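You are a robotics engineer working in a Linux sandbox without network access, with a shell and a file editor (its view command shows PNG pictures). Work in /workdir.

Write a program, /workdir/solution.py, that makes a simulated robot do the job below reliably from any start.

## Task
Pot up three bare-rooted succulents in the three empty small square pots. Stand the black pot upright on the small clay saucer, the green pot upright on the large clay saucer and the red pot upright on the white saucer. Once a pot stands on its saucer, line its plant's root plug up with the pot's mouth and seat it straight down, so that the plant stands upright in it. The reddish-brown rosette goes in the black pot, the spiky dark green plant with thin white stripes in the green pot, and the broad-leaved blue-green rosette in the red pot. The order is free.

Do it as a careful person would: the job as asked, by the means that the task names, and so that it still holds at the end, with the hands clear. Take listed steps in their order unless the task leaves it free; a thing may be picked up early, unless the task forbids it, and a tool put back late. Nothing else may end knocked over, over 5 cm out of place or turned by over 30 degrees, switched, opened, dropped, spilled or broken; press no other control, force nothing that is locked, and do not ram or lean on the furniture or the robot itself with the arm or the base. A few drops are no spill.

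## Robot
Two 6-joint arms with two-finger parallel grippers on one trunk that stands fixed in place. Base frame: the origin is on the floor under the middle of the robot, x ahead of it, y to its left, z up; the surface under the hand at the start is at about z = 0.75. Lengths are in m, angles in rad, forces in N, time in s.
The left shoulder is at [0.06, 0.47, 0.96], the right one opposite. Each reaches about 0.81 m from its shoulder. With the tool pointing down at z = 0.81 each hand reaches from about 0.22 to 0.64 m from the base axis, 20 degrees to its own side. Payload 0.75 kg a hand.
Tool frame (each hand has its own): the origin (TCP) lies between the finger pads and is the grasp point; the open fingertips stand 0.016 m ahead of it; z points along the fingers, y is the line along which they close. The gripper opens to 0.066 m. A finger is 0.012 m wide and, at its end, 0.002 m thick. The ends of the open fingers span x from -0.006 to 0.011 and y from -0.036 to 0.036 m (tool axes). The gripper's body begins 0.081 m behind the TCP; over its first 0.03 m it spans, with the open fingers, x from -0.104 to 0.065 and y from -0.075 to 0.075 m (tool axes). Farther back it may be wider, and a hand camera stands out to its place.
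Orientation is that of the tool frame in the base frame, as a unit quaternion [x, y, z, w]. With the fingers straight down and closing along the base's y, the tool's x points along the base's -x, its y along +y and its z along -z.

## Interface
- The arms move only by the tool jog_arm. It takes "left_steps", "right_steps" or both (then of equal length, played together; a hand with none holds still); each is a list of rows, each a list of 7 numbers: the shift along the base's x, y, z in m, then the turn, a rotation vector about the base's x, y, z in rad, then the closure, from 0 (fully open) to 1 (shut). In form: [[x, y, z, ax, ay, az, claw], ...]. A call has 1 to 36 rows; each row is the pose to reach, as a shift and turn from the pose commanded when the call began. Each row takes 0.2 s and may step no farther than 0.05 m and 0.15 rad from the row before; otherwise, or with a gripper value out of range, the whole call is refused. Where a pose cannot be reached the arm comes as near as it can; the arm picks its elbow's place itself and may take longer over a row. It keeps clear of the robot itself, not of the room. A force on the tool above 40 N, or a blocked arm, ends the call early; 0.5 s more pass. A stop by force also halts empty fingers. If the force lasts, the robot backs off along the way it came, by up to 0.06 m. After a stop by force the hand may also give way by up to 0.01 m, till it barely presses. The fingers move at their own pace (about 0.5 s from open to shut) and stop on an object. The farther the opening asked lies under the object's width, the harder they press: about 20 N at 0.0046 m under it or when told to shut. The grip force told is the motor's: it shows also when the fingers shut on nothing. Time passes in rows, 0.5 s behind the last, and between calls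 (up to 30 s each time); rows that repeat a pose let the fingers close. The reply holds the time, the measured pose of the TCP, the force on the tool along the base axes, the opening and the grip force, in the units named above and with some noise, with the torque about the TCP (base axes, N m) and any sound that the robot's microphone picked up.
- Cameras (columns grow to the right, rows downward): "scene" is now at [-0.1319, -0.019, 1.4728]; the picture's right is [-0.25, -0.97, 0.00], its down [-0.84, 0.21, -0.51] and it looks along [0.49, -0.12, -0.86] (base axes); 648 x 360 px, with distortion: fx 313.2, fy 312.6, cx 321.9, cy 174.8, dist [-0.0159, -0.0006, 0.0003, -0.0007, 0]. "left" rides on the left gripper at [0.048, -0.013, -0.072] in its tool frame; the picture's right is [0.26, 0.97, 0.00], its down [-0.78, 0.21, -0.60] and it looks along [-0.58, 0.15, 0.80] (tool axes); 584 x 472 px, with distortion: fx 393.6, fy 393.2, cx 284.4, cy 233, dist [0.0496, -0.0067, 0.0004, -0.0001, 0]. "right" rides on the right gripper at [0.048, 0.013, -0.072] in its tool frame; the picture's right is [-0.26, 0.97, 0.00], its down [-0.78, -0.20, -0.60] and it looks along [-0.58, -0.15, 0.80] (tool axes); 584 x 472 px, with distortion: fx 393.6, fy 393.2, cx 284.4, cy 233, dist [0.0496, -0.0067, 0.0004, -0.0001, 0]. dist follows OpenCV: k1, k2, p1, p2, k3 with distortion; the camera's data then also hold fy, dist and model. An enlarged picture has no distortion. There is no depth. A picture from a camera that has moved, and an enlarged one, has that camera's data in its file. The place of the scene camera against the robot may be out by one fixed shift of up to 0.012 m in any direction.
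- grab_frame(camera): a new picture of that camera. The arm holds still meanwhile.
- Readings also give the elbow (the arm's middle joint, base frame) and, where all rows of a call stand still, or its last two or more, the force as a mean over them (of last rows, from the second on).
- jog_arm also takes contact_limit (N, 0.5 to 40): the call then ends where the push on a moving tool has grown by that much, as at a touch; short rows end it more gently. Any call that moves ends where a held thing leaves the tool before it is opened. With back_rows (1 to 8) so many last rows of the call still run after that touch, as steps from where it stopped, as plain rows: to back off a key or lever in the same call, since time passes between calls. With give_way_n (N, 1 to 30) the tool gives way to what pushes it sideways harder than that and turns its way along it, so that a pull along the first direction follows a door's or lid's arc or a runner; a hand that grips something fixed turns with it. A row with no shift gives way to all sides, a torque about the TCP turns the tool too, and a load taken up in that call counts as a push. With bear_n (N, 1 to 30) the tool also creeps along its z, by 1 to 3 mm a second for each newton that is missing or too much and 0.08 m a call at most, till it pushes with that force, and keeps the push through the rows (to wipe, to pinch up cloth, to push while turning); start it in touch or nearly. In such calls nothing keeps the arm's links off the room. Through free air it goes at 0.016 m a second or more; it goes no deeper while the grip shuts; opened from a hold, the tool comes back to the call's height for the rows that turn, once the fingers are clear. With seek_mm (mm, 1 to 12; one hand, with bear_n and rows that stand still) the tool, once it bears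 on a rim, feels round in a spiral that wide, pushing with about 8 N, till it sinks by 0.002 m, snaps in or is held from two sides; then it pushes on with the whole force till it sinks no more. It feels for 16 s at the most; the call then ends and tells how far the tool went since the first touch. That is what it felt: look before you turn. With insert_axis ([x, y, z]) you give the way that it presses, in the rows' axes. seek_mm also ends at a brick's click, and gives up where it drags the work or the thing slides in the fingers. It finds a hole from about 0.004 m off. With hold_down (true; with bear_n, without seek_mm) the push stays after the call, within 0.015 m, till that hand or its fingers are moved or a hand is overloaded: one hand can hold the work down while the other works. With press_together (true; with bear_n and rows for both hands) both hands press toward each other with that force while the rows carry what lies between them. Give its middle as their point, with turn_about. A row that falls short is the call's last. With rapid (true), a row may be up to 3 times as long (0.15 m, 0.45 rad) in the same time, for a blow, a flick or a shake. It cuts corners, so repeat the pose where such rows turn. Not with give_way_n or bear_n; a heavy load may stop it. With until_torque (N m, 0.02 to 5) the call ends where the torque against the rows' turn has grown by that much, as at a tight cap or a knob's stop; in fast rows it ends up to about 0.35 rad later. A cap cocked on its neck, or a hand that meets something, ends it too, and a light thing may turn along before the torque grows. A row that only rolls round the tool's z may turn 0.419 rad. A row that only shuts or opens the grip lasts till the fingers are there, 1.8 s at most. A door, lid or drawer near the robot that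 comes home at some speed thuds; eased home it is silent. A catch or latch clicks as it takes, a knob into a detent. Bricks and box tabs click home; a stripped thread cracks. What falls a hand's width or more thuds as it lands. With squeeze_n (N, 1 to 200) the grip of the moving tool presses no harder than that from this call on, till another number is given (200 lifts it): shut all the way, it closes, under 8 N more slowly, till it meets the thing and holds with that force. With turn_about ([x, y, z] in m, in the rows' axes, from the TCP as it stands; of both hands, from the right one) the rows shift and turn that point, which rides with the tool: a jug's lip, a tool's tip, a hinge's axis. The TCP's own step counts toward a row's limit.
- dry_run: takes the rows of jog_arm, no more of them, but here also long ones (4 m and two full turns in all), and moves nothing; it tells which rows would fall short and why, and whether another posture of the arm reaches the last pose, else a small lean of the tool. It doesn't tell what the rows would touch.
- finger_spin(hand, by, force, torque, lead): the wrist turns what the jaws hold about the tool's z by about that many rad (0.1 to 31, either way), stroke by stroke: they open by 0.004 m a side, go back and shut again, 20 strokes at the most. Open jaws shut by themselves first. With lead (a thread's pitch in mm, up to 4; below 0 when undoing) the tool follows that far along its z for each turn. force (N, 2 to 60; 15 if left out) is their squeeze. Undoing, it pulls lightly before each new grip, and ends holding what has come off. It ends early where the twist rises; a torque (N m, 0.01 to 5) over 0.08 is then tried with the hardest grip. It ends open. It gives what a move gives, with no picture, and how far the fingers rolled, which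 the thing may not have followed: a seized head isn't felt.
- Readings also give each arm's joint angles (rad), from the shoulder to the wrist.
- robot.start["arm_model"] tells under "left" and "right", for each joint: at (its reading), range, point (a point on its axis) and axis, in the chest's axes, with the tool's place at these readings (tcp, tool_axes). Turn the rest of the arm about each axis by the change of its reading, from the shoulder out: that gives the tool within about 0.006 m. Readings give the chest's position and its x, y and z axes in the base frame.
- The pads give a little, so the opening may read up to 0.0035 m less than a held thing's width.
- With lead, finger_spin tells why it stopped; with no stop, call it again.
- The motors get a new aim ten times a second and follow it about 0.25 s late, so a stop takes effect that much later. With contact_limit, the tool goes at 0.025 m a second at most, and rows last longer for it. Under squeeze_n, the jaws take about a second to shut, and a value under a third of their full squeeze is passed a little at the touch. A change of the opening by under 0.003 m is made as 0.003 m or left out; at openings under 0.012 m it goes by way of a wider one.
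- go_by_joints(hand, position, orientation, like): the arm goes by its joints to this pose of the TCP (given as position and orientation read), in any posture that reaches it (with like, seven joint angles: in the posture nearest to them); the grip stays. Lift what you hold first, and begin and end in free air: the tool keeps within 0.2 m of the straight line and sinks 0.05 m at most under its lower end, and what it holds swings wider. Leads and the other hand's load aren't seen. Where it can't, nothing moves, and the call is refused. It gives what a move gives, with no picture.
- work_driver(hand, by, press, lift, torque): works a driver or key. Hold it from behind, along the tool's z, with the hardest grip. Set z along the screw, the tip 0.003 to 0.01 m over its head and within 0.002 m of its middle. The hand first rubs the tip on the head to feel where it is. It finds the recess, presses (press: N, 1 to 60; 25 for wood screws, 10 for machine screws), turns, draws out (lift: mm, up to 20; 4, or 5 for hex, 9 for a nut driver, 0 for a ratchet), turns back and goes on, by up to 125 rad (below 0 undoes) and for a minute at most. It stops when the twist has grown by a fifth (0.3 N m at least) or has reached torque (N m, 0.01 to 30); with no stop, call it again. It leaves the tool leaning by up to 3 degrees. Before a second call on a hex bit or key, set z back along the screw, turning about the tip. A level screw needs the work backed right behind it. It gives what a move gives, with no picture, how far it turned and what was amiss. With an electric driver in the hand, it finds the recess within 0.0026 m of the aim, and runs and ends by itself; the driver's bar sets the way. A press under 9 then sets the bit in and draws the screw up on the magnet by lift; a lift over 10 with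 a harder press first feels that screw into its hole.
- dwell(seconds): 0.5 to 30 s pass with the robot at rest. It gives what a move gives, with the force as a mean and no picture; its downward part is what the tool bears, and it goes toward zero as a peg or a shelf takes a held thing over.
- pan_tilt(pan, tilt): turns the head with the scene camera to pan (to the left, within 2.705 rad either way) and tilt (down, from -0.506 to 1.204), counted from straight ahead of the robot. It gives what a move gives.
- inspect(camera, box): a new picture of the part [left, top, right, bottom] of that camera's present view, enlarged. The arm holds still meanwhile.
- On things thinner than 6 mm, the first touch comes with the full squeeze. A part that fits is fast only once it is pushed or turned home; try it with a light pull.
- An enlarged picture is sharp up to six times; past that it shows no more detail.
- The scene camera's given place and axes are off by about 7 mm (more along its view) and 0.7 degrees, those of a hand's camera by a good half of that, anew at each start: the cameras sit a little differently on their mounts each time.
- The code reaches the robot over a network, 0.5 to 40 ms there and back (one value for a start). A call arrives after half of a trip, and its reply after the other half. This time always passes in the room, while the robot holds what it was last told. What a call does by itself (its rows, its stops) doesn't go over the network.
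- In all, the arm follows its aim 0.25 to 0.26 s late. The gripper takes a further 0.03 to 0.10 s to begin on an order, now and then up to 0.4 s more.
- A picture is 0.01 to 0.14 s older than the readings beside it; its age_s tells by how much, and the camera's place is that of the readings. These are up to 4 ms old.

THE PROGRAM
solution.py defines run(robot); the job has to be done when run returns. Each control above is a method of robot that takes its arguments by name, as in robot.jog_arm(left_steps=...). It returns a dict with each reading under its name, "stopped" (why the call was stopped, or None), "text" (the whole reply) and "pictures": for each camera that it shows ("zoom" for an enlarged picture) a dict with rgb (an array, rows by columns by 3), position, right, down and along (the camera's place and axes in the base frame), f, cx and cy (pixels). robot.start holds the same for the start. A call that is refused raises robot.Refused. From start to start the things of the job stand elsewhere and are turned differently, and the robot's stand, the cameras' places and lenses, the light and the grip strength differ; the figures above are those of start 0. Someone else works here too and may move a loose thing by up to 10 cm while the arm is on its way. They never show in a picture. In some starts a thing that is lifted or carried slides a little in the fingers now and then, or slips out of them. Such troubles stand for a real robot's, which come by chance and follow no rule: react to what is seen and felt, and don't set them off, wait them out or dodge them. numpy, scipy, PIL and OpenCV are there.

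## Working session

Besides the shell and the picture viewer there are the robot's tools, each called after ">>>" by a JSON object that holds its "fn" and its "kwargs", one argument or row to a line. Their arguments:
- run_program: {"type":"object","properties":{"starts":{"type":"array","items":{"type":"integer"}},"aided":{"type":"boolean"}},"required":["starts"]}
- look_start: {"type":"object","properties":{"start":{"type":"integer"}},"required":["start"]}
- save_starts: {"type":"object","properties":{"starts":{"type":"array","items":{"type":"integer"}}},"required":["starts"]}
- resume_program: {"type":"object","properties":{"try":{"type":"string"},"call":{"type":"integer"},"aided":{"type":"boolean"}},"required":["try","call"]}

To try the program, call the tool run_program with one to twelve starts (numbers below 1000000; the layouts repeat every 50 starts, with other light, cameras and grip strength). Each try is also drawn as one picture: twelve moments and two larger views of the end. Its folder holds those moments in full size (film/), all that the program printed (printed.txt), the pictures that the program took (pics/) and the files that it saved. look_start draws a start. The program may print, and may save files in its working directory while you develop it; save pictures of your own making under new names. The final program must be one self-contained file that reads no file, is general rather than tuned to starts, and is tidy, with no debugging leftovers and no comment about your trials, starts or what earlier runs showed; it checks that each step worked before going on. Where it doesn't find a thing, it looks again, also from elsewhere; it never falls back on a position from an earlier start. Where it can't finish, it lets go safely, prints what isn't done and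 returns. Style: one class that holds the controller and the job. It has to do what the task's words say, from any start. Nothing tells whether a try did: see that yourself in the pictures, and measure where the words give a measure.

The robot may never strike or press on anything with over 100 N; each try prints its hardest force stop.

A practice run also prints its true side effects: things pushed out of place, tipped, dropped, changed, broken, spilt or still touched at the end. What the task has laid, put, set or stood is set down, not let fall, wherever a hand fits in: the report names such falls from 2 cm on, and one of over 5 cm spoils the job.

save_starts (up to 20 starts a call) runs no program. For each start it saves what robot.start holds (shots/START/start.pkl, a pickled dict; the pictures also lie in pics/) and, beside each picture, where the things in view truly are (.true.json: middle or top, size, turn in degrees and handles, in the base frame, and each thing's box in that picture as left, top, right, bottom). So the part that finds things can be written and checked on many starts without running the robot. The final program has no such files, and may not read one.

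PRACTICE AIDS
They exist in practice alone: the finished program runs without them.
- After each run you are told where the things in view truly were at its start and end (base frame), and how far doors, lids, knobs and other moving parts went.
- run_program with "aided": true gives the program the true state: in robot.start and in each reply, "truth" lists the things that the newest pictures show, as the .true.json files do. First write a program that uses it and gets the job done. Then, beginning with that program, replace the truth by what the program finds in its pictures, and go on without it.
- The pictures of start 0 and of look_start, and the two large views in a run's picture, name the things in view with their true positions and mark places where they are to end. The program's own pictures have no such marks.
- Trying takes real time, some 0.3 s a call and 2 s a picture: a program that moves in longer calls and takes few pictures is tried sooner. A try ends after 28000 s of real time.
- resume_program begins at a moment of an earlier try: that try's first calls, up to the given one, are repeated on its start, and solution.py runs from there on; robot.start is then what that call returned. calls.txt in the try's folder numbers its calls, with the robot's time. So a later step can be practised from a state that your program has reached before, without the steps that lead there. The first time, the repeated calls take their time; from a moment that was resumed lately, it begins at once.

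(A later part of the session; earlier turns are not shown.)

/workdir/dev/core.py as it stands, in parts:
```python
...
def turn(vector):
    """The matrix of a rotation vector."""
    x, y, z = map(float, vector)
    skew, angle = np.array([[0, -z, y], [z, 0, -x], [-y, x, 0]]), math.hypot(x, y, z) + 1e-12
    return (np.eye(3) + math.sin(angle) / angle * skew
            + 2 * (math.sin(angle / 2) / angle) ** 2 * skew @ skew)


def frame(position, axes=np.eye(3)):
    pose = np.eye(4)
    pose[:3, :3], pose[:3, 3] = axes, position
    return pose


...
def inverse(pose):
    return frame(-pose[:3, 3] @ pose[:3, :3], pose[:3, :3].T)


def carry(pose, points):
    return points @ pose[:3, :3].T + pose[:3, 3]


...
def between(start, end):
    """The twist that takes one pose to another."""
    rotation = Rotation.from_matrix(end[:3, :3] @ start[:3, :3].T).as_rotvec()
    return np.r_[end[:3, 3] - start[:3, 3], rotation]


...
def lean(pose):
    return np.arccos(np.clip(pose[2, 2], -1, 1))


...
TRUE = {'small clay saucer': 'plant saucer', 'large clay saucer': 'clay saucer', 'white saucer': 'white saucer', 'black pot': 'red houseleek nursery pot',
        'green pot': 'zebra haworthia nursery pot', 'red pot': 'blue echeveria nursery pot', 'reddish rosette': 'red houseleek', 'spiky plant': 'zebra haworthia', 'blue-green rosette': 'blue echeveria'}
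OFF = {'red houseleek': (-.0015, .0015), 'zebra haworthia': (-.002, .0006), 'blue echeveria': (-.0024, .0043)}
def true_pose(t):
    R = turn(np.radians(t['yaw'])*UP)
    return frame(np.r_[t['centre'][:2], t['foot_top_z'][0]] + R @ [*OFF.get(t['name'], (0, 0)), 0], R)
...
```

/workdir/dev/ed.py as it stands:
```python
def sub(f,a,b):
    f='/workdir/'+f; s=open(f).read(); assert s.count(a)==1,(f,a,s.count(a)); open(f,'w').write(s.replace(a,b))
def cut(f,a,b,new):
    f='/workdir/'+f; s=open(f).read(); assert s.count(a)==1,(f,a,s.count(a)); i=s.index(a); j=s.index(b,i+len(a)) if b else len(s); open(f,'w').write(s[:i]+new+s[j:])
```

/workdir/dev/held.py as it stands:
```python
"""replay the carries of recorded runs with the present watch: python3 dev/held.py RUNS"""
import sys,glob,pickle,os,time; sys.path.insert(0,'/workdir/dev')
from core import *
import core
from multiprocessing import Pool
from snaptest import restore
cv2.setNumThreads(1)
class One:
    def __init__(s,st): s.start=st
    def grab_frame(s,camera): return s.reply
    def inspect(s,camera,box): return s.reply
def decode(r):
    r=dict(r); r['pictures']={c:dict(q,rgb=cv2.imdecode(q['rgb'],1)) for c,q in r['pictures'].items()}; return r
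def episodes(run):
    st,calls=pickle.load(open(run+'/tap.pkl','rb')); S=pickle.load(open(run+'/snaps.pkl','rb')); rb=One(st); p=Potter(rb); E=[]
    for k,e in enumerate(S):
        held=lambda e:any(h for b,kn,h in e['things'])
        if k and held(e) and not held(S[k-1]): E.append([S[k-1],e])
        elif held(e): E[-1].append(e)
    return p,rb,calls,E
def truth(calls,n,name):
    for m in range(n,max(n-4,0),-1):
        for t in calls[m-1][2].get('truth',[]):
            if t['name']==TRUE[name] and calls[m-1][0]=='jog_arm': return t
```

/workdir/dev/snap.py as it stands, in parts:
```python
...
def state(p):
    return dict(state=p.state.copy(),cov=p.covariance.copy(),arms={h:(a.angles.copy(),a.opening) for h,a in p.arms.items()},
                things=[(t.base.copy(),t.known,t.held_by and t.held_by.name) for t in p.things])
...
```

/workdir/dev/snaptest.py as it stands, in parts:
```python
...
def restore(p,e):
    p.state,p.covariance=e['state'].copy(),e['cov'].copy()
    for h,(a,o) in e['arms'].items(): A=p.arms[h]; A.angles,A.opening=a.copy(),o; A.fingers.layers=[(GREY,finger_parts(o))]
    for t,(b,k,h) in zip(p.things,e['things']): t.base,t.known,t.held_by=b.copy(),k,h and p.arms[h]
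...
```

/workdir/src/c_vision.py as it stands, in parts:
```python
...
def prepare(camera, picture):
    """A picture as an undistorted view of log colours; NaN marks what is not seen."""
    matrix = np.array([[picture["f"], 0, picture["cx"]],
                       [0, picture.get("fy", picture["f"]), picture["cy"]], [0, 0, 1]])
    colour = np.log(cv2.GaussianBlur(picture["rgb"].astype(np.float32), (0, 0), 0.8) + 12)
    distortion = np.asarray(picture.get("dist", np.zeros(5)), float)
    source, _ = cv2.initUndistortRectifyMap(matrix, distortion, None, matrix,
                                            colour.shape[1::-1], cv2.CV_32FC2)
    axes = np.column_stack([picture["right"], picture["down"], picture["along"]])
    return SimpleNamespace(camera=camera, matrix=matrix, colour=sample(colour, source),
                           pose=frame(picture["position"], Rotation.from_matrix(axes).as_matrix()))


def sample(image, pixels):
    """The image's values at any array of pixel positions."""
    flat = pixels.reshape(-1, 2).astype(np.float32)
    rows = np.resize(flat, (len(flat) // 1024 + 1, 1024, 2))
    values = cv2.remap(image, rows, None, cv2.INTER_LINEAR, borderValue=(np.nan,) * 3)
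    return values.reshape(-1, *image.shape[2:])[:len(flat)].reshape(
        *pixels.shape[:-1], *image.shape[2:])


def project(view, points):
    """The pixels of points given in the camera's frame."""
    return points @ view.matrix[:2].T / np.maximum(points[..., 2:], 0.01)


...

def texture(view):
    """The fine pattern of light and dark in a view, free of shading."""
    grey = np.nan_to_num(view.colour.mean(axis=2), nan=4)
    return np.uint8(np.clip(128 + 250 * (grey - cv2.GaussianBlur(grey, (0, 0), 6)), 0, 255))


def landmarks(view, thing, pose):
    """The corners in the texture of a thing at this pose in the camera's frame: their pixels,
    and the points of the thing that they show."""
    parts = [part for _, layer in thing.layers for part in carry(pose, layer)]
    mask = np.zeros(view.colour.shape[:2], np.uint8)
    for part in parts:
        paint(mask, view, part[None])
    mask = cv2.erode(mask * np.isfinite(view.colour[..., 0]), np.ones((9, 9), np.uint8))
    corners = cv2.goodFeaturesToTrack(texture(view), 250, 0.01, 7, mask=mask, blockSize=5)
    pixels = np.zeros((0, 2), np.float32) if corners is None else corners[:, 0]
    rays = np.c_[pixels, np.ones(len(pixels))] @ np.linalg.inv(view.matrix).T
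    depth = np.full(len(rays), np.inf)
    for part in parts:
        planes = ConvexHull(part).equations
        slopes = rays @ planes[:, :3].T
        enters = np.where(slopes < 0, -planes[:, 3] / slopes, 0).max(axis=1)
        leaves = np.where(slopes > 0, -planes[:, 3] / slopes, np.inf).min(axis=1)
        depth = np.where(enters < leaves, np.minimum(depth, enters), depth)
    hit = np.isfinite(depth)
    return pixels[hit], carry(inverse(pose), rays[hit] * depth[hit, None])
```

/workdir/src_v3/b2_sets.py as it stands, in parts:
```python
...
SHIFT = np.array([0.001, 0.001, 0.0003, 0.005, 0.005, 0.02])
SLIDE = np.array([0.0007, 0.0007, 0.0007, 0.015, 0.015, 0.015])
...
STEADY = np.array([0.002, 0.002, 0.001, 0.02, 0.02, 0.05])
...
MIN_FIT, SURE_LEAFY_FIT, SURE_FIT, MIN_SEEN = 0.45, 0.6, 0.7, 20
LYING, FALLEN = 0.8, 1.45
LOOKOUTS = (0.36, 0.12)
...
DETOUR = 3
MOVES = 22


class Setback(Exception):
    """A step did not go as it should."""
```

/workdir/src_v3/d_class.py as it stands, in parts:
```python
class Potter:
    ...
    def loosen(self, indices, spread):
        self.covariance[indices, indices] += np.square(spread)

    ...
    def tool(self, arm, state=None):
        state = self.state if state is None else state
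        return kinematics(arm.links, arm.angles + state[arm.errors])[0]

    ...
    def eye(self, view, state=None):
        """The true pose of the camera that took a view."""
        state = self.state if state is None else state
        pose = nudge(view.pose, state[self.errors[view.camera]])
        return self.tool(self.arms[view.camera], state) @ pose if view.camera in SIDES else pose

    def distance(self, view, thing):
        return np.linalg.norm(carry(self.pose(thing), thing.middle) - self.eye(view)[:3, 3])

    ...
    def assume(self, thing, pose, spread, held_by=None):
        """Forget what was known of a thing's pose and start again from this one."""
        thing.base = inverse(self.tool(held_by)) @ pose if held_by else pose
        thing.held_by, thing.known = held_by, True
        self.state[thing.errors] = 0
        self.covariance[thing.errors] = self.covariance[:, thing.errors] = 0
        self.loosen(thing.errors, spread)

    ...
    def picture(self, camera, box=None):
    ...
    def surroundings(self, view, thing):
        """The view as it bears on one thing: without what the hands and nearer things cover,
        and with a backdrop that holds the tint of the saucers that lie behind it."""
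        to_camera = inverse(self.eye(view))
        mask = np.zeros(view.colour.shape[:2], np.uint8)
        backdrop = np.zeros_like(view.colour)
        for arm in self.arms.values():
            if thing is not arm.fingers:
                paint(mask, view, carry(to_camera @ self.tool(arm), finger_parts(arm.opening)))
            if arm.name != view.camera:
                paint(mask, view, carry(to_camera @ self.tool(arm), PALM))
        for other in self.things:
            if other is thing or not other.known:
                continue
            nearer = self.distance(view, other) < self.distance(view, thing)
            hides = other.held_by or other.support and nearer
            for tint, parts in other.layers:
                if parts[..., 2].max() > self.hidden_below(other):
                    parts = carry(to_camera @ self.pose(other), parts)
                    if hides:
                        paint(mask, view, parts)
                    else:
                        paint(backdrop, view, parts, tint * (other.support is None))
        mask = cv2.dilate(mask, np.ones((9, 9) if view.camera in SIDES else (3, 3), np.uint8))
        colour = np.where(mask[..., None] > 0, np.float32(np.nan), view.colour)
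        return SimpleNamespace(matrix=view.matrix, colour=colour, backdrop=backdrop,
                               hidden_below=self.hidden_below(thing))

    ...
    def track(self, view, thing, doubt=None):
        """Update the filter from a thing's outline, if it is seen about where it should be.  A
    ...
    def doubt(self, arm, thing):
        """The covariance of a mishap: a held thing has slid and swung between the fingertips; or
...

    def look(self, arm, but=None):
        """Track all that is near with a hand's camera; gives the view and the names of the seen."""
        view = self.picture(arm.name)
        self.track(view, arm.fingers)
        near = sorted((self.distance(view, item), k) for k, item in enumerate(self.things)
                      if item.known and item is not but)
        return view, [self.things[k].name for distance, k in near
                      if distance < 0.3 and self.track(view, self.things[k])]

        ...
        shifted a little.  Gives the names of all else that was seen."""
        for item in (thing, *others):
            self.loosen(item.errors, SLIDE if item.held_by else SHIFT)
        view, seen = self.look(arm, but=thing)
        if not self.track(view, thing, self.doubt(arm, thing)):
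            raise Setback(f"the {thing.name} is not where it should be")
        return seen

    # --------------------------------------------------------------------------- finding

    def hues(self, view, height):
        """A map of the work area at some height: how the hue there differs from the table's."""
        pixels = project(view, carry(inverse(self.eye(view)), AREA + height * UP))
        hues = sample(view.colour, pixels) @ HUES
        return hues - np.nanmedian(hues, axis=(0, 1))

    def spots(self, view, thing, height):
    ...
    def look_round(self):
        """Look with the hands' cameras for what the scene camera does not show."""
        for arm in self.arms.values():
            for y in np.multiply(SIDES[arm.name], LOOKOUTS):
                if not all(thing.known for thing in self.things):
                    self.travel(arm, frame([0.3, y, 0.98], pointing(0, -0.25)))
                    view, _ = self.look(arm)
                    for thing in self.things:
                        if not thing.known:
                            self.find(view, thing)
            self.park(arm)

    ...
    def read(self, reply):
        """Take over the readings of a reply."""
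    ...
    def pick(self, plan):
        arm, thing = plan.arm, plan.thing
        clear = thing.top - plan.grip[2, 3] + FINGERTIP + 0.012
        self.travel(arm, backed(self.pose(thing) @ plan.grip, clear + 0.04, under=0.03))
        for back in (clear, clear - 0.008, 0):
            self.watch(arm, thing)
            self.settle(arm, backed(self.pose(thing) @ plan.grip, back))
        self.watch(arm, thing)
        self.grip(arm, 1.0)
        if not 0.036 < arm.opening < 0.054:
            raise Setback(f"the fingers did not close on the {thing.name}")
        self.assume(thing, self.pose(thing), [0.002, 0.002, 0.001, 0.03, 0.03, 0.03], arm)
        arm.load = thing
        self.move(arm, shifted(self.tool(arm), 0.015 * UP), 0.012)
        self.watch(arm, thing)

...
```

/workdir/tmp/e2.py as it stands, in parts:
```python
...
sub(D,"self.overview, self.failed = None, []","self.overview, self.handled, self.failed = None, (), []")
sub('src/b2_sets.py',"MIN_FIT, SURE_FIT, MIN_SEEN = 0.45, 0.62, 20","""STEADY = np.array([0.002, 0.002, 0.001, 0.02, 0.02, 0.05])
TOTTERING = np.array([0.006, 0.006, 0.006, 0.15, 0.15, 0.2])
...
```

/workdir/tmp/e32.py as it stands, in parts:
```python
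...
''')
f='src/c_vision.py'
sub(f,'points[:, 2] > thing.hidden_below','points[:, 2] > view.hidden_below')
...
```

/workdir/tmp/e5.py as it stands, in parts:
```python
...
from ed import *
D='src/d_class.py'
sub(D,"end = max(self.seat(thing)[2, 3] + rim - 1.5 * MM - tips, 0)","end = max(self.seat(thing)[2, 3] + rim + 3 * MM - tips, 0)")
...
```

View /workdir/tmp/o.png

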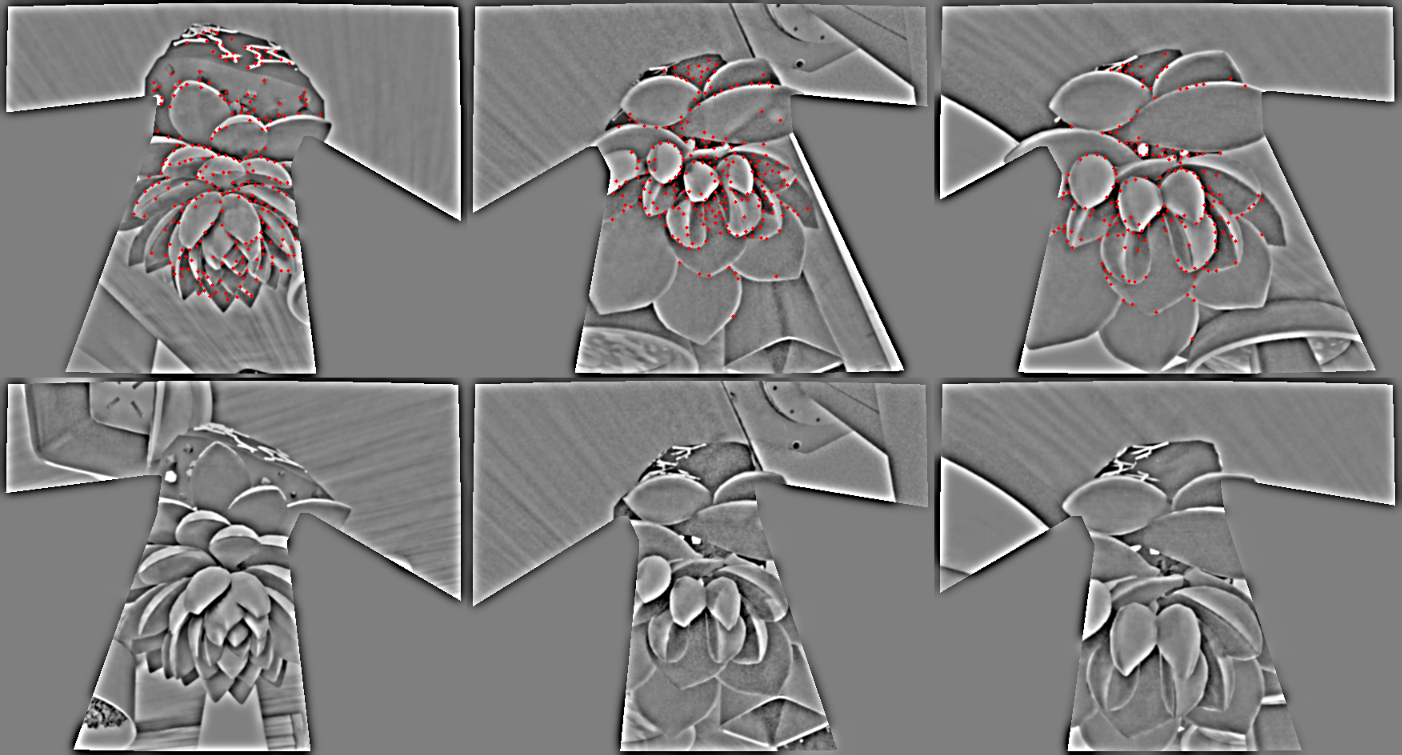

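```bash
cd /workdir && cat >> src/c_vision.py <<'EOF'


def consensus(view, points, pixels, tolerance):
    """The pose that brings most of a thing's points to their pixels, and how many."""
    if len(points) >= MIN_MARKS:
        pixels = pixels.astype(float)
        solved, axis, shift, agree = cv2.solvePnPRansac(
            points, pixels, view.matrix, None, iterationsCount=3000, reprojectionError=tolerance,
            confidence=0.9999, flags=cv2.SOLVEPNP_AP3P)
        if solved:
            axis, shift = cv2.solvePnPRefineLM(points[agree], pixels[agree], view.matrix, None,
                                               axis, shift)
            return frame(shift.ravel(), turn(axis.ravel())), len(agree)
    return np.eye(4), 0


def flow(view, before, pixels, points, half=8, reach=80):
    """A thing's pose in the camera's frame by its landmarks in an earlier texture, and how many
    of them agree on it."""
    old, new = (np.pad(image, half + reach, constant_values=128)
                for image in (before, view.texture))
    size, found = 2 * half + 1, []
    for x, y in pixels.astype(int):
        scores = cv2.matchTemplate(new[y:, x:][:size + 2 * reach, :size + 2 * reach],
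                                   old[y + reach:, x + reach:][:size, :size], cv2.TM_CCOEFF_NORMED)
        found.append(np.add(cv2.minMaxLoc(scores)[3], (x - reach, y - reach)))
    pose, count = consensus(view, points, np.array(found), 4)
    for _ in range(2 * bool(count)):
        guess = np.float32(project(view, carry(pose, points)))
        found = cv2.calcOpticalFlowPyrLK(before, view.texture, pixels, guess, winSize=(13, 13),
                                         maxLevel=0, flags=cv2.OPTFLOW_USE_INITIAL_FLOW)[0]
        pose, count = consensus(view, points, found, 2)
    return pose, count
EOF
cat > tmp/e6.py <<'EOF'
import sys; sys.path.insert(0,'dev')
from ed import *
D='src/d_class.py'; V='src/c_vision.py'
cut(V,'def texture(view)','def landmarks','')
cut(V,"    return SimpleNamespace(camera=camera, matrix","def sample",'''    colour = sample(colour, source)
    grey = np.nan_to_num(colour.mean(axis=2), nan=4)
    texture = np.uint8(np.clip(128 + 250 * (grey - cv2.GaussianBlur(grey, (0, 0), 6)), 0, 255))
    return SimpleNamespace(camera=camera, matrix=matrix, colour=colour, texture=texture,
                           pose=frame(picture["position"], Rotation.from_matrix(axes).as_matrix()))


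''')
sub(V,'''"""A picture as an undistorted view of log colours; NaN marks what is not seen."""''','''"""A picture as an undistorted view: its log colours, with NaN for what is not seen, and its
    fine texture free of shading."""''')
sub(V,"cv2.goodFeaturesToTrack(texture(view),","cv2.goodFeaturesToTrack(view.texture,")
sub(D,"""colour=colour, backdrop=backdrop,
                               hidden_below""","""colour=colour, backdrop=backdrop,
                               texture=view.texture, hidden_below""")
sub('src/b2_sets.py',"LYING, FALLEN","MIN_MARKS, SURE_MARKS = 14, 40\nLYING, FALLEN")
cut(D,'    def look(self','    # --------------------------------------------------------------------------- finding','''    def follow(self, view, thing):
        """Move a held thing as its landmarks have moved; gives how many of them were found."""
        pose, count = flow(view, *thing.marks)
        to_tool = inverse(self.tool(thing.held_by))
        pose = to_tool @ self.eye(view) @ pose
        jump = between(to_tool @ self.pose(thing), pose)
        shift, angle = np.linalg.norm(jump[:3]), np.linalg.norm(jump[3:])
        if count < MIN_MARKS or shift > 0.03 or angle > 0.6:
            return 0
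        self.state[thing.errors] = between(thing.base, pose)
        self.loosen(thing.errors, TUNE[0] * SLIDE + TUNE[1] * np.repeat([shift, angle], 3))
        return count

    def look(self, view, but=None):
        """Track all that is near in a view of a hand's camera; gives the names of those seen."""
        self.track(view, self.arms[view.camera].fingers)
        near = sorted((self.distance(view, item), k) for k, item in enumerate(self.things)
                      if item.known and item is not but)
        return [self.things[k].name for distance, k in near
                if distance < 0.3 and self.track(view, self.things[k])]

    def watch(self, arm, thing, *others):
        """Look with a hand's camera and insist on seeing one thing.  That and some others may have
        shifted a little.  Gives the names of all else that was seen."""
        view = self.picture(arm.name)
        followed = thing.held_by and thing.leafy and self.follow(view, thing) >= SURE_MARKS
        for item in others if followed else (thing, *others):
            self.loosen(item.errors, SLIDE if item.held_by else SHIFT)
        seen = self.look(view, but=thing)
        if not (self.track(view, thing, None if followed else self.doubt(arm, thing)) or followed):
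            raise Setback(f"the {thing.name} is not where it should be")
        pose = inverse(self.eye(view)) @ self.pose(thing)
        thing.marks = view.texture, *landmarks(self.surroundings(view, thing), thing, pose)
        return seen

''')
sub(D,"view, _ = self.look(arm)","view = self.picture(arm.name)\n                    self.look(view)")
sub(D,"self.assume(thing, self.pose(thing), [0.002, 0.002, 0.001, 0.03, 0.03, 0.03], arm)","self.assume(thing, self.pose(thing), SLIDE if thing.leafy else STEADY, arm)")
sub('src/b2_sets.py',"MOVES = 22","MOVES = 22\nTUNE = [0.3, 0.2]")
EOF
python3 tmp/e6.py && python3 dev/mk.py && cat >> dev/held.py <<'EOF'
CEN={'reddish rosette':.043,'spiky plant':.053,'blue-green rosette':.047}
def one(run):
    p,rb,calls,E=episodes(run); out=[]; core.TUNE[:]=eval(os.environ.get('TUNE','core.TUNE'))
    if os.environ.get('NOOUT'):
        tk=p.track; p.track=lambda v,t,d=None: False if t.held_by and t.leafy and d is None else tk(v,t,d)
    fo=p.follow
    def follow(v,t): p.n=fo(v,t); return p.n
    p.follow=follow
    for ep in E:
        t=next(t for t in p.things if t.name==ep[0]['names'][0])
        if not t.leafy or len(ep)<5: continue
        restore(p,ep[0]); arm=p.arms[ep[0]['hand']]; W={e['call']:e for e in ep}; rows=[]
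        for n in range(ep[0]['call'],ep[-1]['call']+1):
            name,kw,r=calls[n-1]
            if name=='jog_arm':
                p.read(r)
                if not t.held_by: p.assume(t,p.pose(t),SLIDE,arm)
            elif n in W:
                rb.reply=decode(r); p.n=0
                try: p.watch(arm,*[x for nm in W[n]['names'] for x in p.things if x.name==nm])
                except Setback: p.n=-1
                tr,sup=truth(calls,n,t.name),truth(calls,n,t.support.name)
                if tr and t.held_by:
                    pose=p.pose(t); c=carry(pose,np.array([*(-np.array(OFF[TRUE[t.name]])),CEN[t.name]]))-tr['centre']-(p.pose(t.support)[:3,3]-true_pose(sup)[:3,3] if sup else 0)
                    rows.append((p.n,tr['tilt'],np.degrees(lean(pose))-tr['tilt'],*(c*1e3)))
            elif name=='inspect':
                rb.reply=decode(r); v=p.picture('scene',[0,0,1,1]); [p.track(v,x) for x in (t.support.support,t.support)+(t,)*bool(os.environ.get('SCENE'))]
        out.append((os.path.basename(run),t.name,np.array(rows)))
    return out
if __name__=='__main__':
    R=sum(Pool(2).map(one,sorted(sum([glob.glob('/workdir/runs/'+a) for a in sys.argv[1:]],[]))),[])
    A=np.array([[abs(r[-2,2]),np.hypot(*r[-2,3:5]),abs(r[-2,5])] for _,_,r in R])
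    for (run,name,r),a in zip(R,A):
        if a[0]>3 or a[1]>3 or r[:,0].min()<0: print(run[:3],run[-3:],name[:4],*['| %d t%d %+.0f (%.0f %.0f %.0f)'%tuple(x) for x in r])
    print(len(A),'tilt/xy/z p50,90,max',np.round(np.percentile(A,[50,90,100],axis=0).T,1).tolist())
EOF
export OMP_NUM_THREADS=1; time python3 dev/held.py '028*' '019*'; NOOUT=1 python3 dev/held.py '028*' '019*'
```

```text
019 t50 spik | 110 t1 +1 (1 4 0) | 106 t2 -2 (2 2 -2) | 215 t1 -0 (3 2 -2) | 219 t2 -1 (2 2 -2) | 220 t2 -1 (2 1 -2)
019 t56 blue | 162 t0 +1 (-1 1 -1) | 61 t2 -1 (1 -1 -1) | 145 t2 -1 (-3 -2 -2) | 211 t1 -1 (-4 -2 -0) | 194 t2 -1 (-5 -3 -1)
019 t57 redd | 202 t0 +1 (2 4 -2) | 134 t3 -1 (3 -2 -4) | 234 t1 -0 (3 -0 -4) | 244 t0 +0 (3 0 -3) | 248 t1 -0 (2 0 -3)
019 t57 spik | 134 t1 +2 (-7 -2 -1) | 110 t5 -4 (-2 -1 -0) | 116 t6 -4 (-1 -1 -1) | 201 t5 -4 (-1 -1 -1) | 200 t4 -3 (-1 -1 -0)
019 t59 blue | 141 t0 +1 (0 0 -2) | 115 t2 -1 (0 -0 -2) | 154 t2 -0 (-3 -1 -2) | 162 t1 -0 (-4 -1 -1) | 158 t1 -0 (-6 -0 -2)
019 t60 blue | 131 t0 +0 (-2 1 -1) | 69 t3 -1 (0 0 -2) | 169 t2 -1 (-3 -2 -2) | 211 t0 +1 (-3 -1 -2) | 191 t1 +0 (-4 -2 -2)
028 104 redd | 192 t0 +1 (-0 2 -0) | 194 t3 -1 (-0 -2 -4) | 247 t3 -1 (-3 2 -3) | 250 t3 -2 (-3 2 -3) | 249 t3 -1 (-4 2 -3)
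028 108 redd | 153 t1 -0 (-3 1 1) | 146 t1 -1 (0 1 -0) | 232 t1 -0 (0 0 -0) | 230 t1 -1 (-4 4 -1) | 233 t2 -1 (-5 4 -1)
028 117 spik | 168 t0 +2 (-2 1 -0) | 201 t2 -1 (-1 1 1) | 112 t5 -2 (-4 1 0) | 200 t2 -2 (-5 1 1) | 207 t2 -2 (-4 1 0)
028 127 blue | 31 t9 -0 (6 5 3) | 76 t9 -1 (6 -2 1) | 157 t7 +1 (6 -3 1) | 199 t7 +1 (5 -3 -0) | 201 t7 +1 (3 -1 0)
028 129 blue | 19 t9 -2 (3 1 0) | 95 t5 +4 (5 -2 -2) | 144 t1 +9 (5 -1 -2) | 157 t1 +9 (5 -1 -2) | 156 t1 +9 (5 -2 -2)
63 tilt/xy/z p50,90,max [[0.9, 1.8, 9.1], [1.2, 3.5, 6.4], [0.9, 2.4, 9.2]]
019 t56 blue | 162 t0 +1 (-1 1 -1) | 66 t2 -1 (1 -1 -1) | 153 t2 -1 (-2 -1 -2) | 192 t1 -1 (-3 -2 -0) | 196 t2 -1 (-5 -2 -1)
019 t57 redd | 202 t0 +0 (2 4 -2) | 137 t3 -1 (2 -2 -3) | 232 t1 -0 (3 -1 -3) | 242 t0 +1 (3 0 -3) | 249 t1 +0 (2 0 -3)
019 t58 spik | 126 t0 +0 (-2 -1 0) | 64 t2 -0 (2 1 -1) | 149 t2 +0 (3 1 -2) | 146 t2 -1 (3 1 -2) | 166 t1 -0 (2 1 -2)
019 t59 blue | 141 t0 +1 (1 0 -2) | 113 t2 -1 (1 -1 -3) | 154 t2 -0 (-2 -1 -2) | 159 t1 -1 (-4 -1 -2) | 154 t1 -0 (-5 -0 -2)
019 t60 blue | 131 t0 +0 (-2 1 -1) | 73 t3 -1 (-0 1 -2) | 174 t2 -2 (-3 -1 -2) | 206 t0 +1 (-3 -0 -2) | 191 t1 +1 (-4 -2 -2)
028 101 spik | 159 t0 +1 (0 0 0) | 114 t2 -0 (2 -2 -0) | 162 t2 +0 (3 -2 -0) | 172 t1 +0 (2 -2 -1) | 167 t1 -0 (1 -1 -0)
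028 104 redd | 192 t0 +1 (-0 2 -0) | 190 t3 -1 (-0 -2 -4) | 247 t3 -1 (-3 1 -3) | 250 t3 -1 (-3 2 -3) | 250 t3 -1 (-4 2 -3)
028 127 blue | 31 t9 -0 (6 5 3) | 76 t9 -1 (6 -2 1) | 157 t7 +1 (6 -3 1) | 196 t7 +1 (6 -3 -0) | 201 t7 +1 (3 -0 0)
028 129 blue | 19 t9 -2 (3 1 0) | 95 t5 +4 (5 -2 -2) | 144 t1 +9 (5 -1 -2) | 157 t1 +9 (5 -1 -2) | 156 t1 +9 (5 -2 -2)
63 tilt/xy/z p50,90,max [[0.7, 1.7, 9.1], [1.2, 3.1, 6.3], [1.1, 2.4, 9.4]]
real	3m10.197s
user	5m43.710s
sys	0m5.397s
```

```bash
cd /workdir && ls && wc -l src/*.py dev/*.py && cat src/a_head.py src/b2_sets.py
```

```text
dev
pics
runs
shots
solution.py
src
src_v1
src_v2
src_v3
start0
tmp
   149 src/a_head.py
    79 src/b1_leaves.py
    46 src/b2_sets.py
    84 src/b_shapes.py
   164 src/c_vision.py
   651 src/d_class.py
    23 dev/align.py
    47 dev/arm.py
    34 dev/armfit.py
     7 dev/build.py
    72 dev/calib.py
    49 dev/carve.py
    20 dev/cols.py
  1239 dev/core.py
    50 dev/crops.py
    21 dev/crops2.py
    33 dev/ctl.py
    27 dev/ctl2.py
    60 dev/devlib.py
    20 dev/e1.py
    25 dev/e2.py
    14 dev/e3.py
    13 dev/e4.py
    18 dev/e5.py
    14 dev/e6.py
     4 dev/ed.py
    51 dev/fing.py
    23 dev/fview.py
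    59 dev/held.py
    66 dev/hooks.py
    10 dev/kin.py
    13 dev/lay.py
    85 dev/leaffit.py
    38 dev/leaffit2.py
    19 dev/lg.py
    15 dev/mk.py
    26 dev/plugfit.py
    17 dev/prune.py
    20 dev/replay.py
    32 dev/snap.py
    45 dev/snaptest.py
    24 dev/table.py
    31 dev/tints.py
    15 dev/tr.py
    45 dev/truthfit.py
    33 dev/views.py
    68 dev/vis.py
    29 dev/x1.py
    12 dev/x2.py
     4 dev/x3.py
     4 dev/x4.py
    54 dev/x5.py
    27 dev/x6.py
  3828 total
"""Pot up three succulents: each pot onto its saucer, then each plant into its pot.

Every thing is known by its shape.  Its outline is matched in the pictures, and one Kalman
filter keeps the poses of the things together with the errors of the cameras and of the arms'
readings, so that each picture corrects all that the next move depends on.

Lengths are in m and angles in rad, but the shapes are written in mm.  A pose is a 4 x 4
matrix; a twist is a shift followed by a rotation vector.
"""
import math
from contextlib import suppress
from itertools import product
from types import SimpleNamespace

import cv2
import numpy as np
from scipy import ndimage
from scipy.spatial import ConvexHull
from scipy.spatial.transform import Rotation

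MM = 0.001
TABLE = 0.75
UP = np.array([0.0, 0.0, 1.0])
SIDES = {"left": 1, "right": -1}
JOINTS = [0, 1, 3, 4, 5, 6]  # the entries of a joint reading that belong to real joints


# ---------------------------------------------------------------------------- geometry

def turn(vector):
    """The matrix of a rotation vector."""
    x, y, z = map(float, vector)
    skew, angle = np.array([[0, -z, y], [z, 0, -x], [-y, x, 0]]), math.hypot(x, y, z) + 1e-12
    return (np.eye(3) + math.sin(angle) / angle * skew
            + 2 * (math.sin(angle / 2) / angle) ** 2 * skew @ skew)


def frame(position, axes=np.eye(3)):
    pose = np.eye(4)
    pose[:3, :3], pose[:3, 3] = axes, position
    return pose


def upright(position, yaw):
    return frame(position, turn(yaw * UP))


def spun(pose, angle):
    """A pose turned about its own z."""
    return pose @ upright([0, 0, 0], angle)


def inverse(pose):
    return frame(-pose[:3, 3] @ pose[:3, :3], pose[:3, :3].T)


def carry(pose, points):
    return points @ pose[:3, :3].T + pose[:3, 3]


def nudge(pose, twist):
    return frame(pose[:3, 3] + twist[:3], turn(twist[3:]) @ pose[:3, :3])


def shifted(pose, shift):
    return frame(pose[:3, 3] + shift, pose[:3, :3])


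def between(start, end):
    """The twist that takes one pose to another."""
    rotation = Rotation.from_matrix(end[:3, :3] @ start[:3, :3].T).as_rotvec()
    return np.r_[end[:3, 3] - start[:3, 3], rotation]


def wrap(angle, period=2 * np.pi):
    return (angle + period / 2) % period - period / 2


def heading(pose):
    """How far a thing, or the line along which a tool closes, is turned about the vertical."""
    return np.arctan2(-pose[0, 1], pose[1, 1])


def lean(pose):
    return np.arccos(np.clip(pose[2, 2], -1, 1))


def pointing(yaw, pitch=0.0):
    """The axes of a tool that points down, leant forward by pitch and then turned by yaw."""
    return turn(yaw * UP) @ turn([0, np.pi - pitch, 0])


def backed(pose, back, aside=0.0, under=0.0):
    """A tool's pose drawn back along its fingers, and shifted along its y and its x."""
    return pose @ frame([under, aside, -back])


def kinematics(links, angles):
    """The tool's pose at these joint angles, and the twist that each joint gives it."""
    pose, points, axes = np.eye(4), [], []
    for point, axis, angle in zip(links.points, links.axes, angles - links.zero):
        points.append(carry(pose, point))
        axes.append(pose[:3, :3] @ axis)
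        rotation = turn(axis * angle)
        pose = pose @ frame(point - rotation @ point, rotation)
    pose = pose @ links.tool
    return pose, np.hstack([np.cross(axes, pose[:3, 3] - points), axes]).T


def joint_angles(links, goal, angles):
    """The joint angles near the given ones that bring the tool closest to a pose."""
    for _ in range(30):
        pose, jacobian = kinematics(links, angles)
        error = between(pose, goal)
        if np.abs(error).max() < 2e-5:
            break
        step = np.linalg.solve(jacobian.T @ jacobian + 2e-5 * np.eye(6), jacobian.T @ error)
        angles = angles + step / max(1, np.abs(step).max() / 0.35)
    return angles


def bearing(links, pose):
    """The direction from an arm's shoulder to a pose."""
    x, y = pose[:2, 3] - links.points[0, :2]
    return np.arctan2(y, x)


def line(links, start, goal, step):
    """The tool's poses along a straight line, eased at both ends.  The tool turns the way
    round that keeps the wrist off its stop."""
    yaws = [bearing(links, pose) + wrap(heading(pose) - bearing(links, pose))
            for pose in (start, goal)]
    spin = np.r_[0, 0, 0, (yaws[1] - yaws[0]) * UP]
    rest = between(nudge(start, spin), goal)
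    count = max(np.linalg.norm(rest[:3]) / step, (abs(spin[5]) + np.linalg.norm(rest[3:])) / 0.1)
    shares = (1 - np.cos(np.linspace(0, np.pi, int(count * np.pi / 2) + 3)[1:])) / 2
    return [nudge(nudge(start, share * spin), share * rest) for share in shares]


def strain(links, goal):
    """How awkward a pose is for an arm; it grows fast towards the end of a joint's range."""
    angles = joint_angles(links, goal, links.zero)
    if np.abs(between(kinematics(links, angles)[0], goal)).max() > MM:
        return np.inf
    _, shoulder, elbow, twist, wrist, roll = wrap(angles)
    margins = np.array([elbow - 0.75, 2.9 - elbow, shoulder + 1.7, 1.2 - shoulder, wrist - 0.2,
                        2.1 - wrist, 1.7 - abs(twist), 3.0 - abs(roll)])
    return np.inf if margins.min() < 0 else np.exp(-margins / 0.15).sum() + 0.02 * abs(roll)

PITCHES = (0.05, 0.25, 0.45, 0.6)
POT_GRIPS = grips(PITCHES, *[(side, (0, 0, 40), 0) for side in range(4)])
# The open fingers have to pass between the leaves, which allows a plant only some grips.
HOUSELEEK_GRIPS = grips(PITCHES, (0, (5, -2, 37), 1), (1, (4, -2, 37), 0.1),
                        (2, (-2, 2.5, 37), 0.1), (3, (0, 1.5, 37), 0))
HAWORTHIA_GRIPS = grips((0.45, 0.6, 0.75), (0, (-1, -4, 37), 1.5), (1, (-5, 0, 37), 0),
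                        (2, (-1, 4, 37), 1.5), (3, (-6, 1, 37), 0))
ECHEVERIA_GRIPS = grips(PITCHES, (0, (5, -4, 37), 0), (2, (-5, 2, 37), 0.1))
RIGHTING_GRIPS = grips((0.7, 0.85, 1.05), *[(side, (0, 0, 30), 0) for side in range(4)])
# Each thing: its name, its tint, its hue, and its shape and floor or its leaves and grips.  The hue
# is by how much log red/green, log green/blue and log brightness differ from the table's.
SETS = [
    (("white saucer", WHITE, (-0.24, -0.2, 1.1), WHITE_SAUCER, 4 * MM),
     ("red pot", RED, (0.82, 0.19, -0.1)),
     ("blue-green rosette", LEAF, (-0.34, 0.04, 0.1), ECHEVERIA, ECHEVERIA_GRIPS)),
    (("large clay saucer", CLAY, (0.18, 0.05, 0.55), LARGE_SAUCER, 8 * MM),
     ("green pot", GREEN, (-0.49, 0.12, -0.3)),
     ("spiky plant", LEAF, (-0.32, 0.04, -0.1), HAWORTHIA, HAWORTHIA_GRIPS)),
    (("small clay saucer", CLAY, (0.25, 0.11, 0.5), SMALL_SAUCER, 8 * MM),
     ("black pot", BLACK, (-0.11, -0.15, -0.8)),
     ("reddish rosette", RUST, (0.13, 0.16, -0.3), HOUSELEEK, HOUSELEEK_GRIPS)),
]
HUES = np.array([[1, -1, 0], [0, 1, -1], [1 / 3, 1 / 3, 1 / 3]]).T
CELL = 4 * MM
AREA = np.moveaxis(np.mgrid[0.2:0.63:CELL, -0.6:0.6:CELL, TABLE:1][..., 0], 0, -1)
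JITTER = np.array([1, 1, 1, 2, 2, 2]) * 0.0004
DRIFT = np.array([0.003, 0.005, 0.005, 0.008, 0.008, 0.008])
SHIFT = np.array([0.001, 0.001, 0.0003, 0.005, 0.005, 0.02])
SLIDE = np.array([0.0007, 0.0007, 0.0007, 0.015, 0.015, 0.015])
ASKEW = np.array([0.014, 0.014, 0.018, 0.05, 0.035, 0.035])
SCATTER = np.vstack([np.zeros(6), np.random.default_rng(0).normal(size=(700, 6))])
STEADY = np.array([0.002, 0.002, 0.001, 0.02, 0.02, 0.05])
TOTTERING = np.array([0.006, 0.006, 0.006, 0.15, 0.15, 0.2])
MIN_FIT, SURE_LEAFY_FIT, SURE_FIT, MIN_SEEN = 0.45, 0.6, 0.7, 20
MIN_MARKS, SURE_MARKS = 14, 40
LYING, FALLEN = 0.8, 1.45
LOOKOUTS = (0.36, 0.12)
SQUEEZE = 20
DETOUR = 3
MOVES = 22
TUNE = [0.3, 0.2]


class Setback(Exception):
    """A step did not go as it should."""
```

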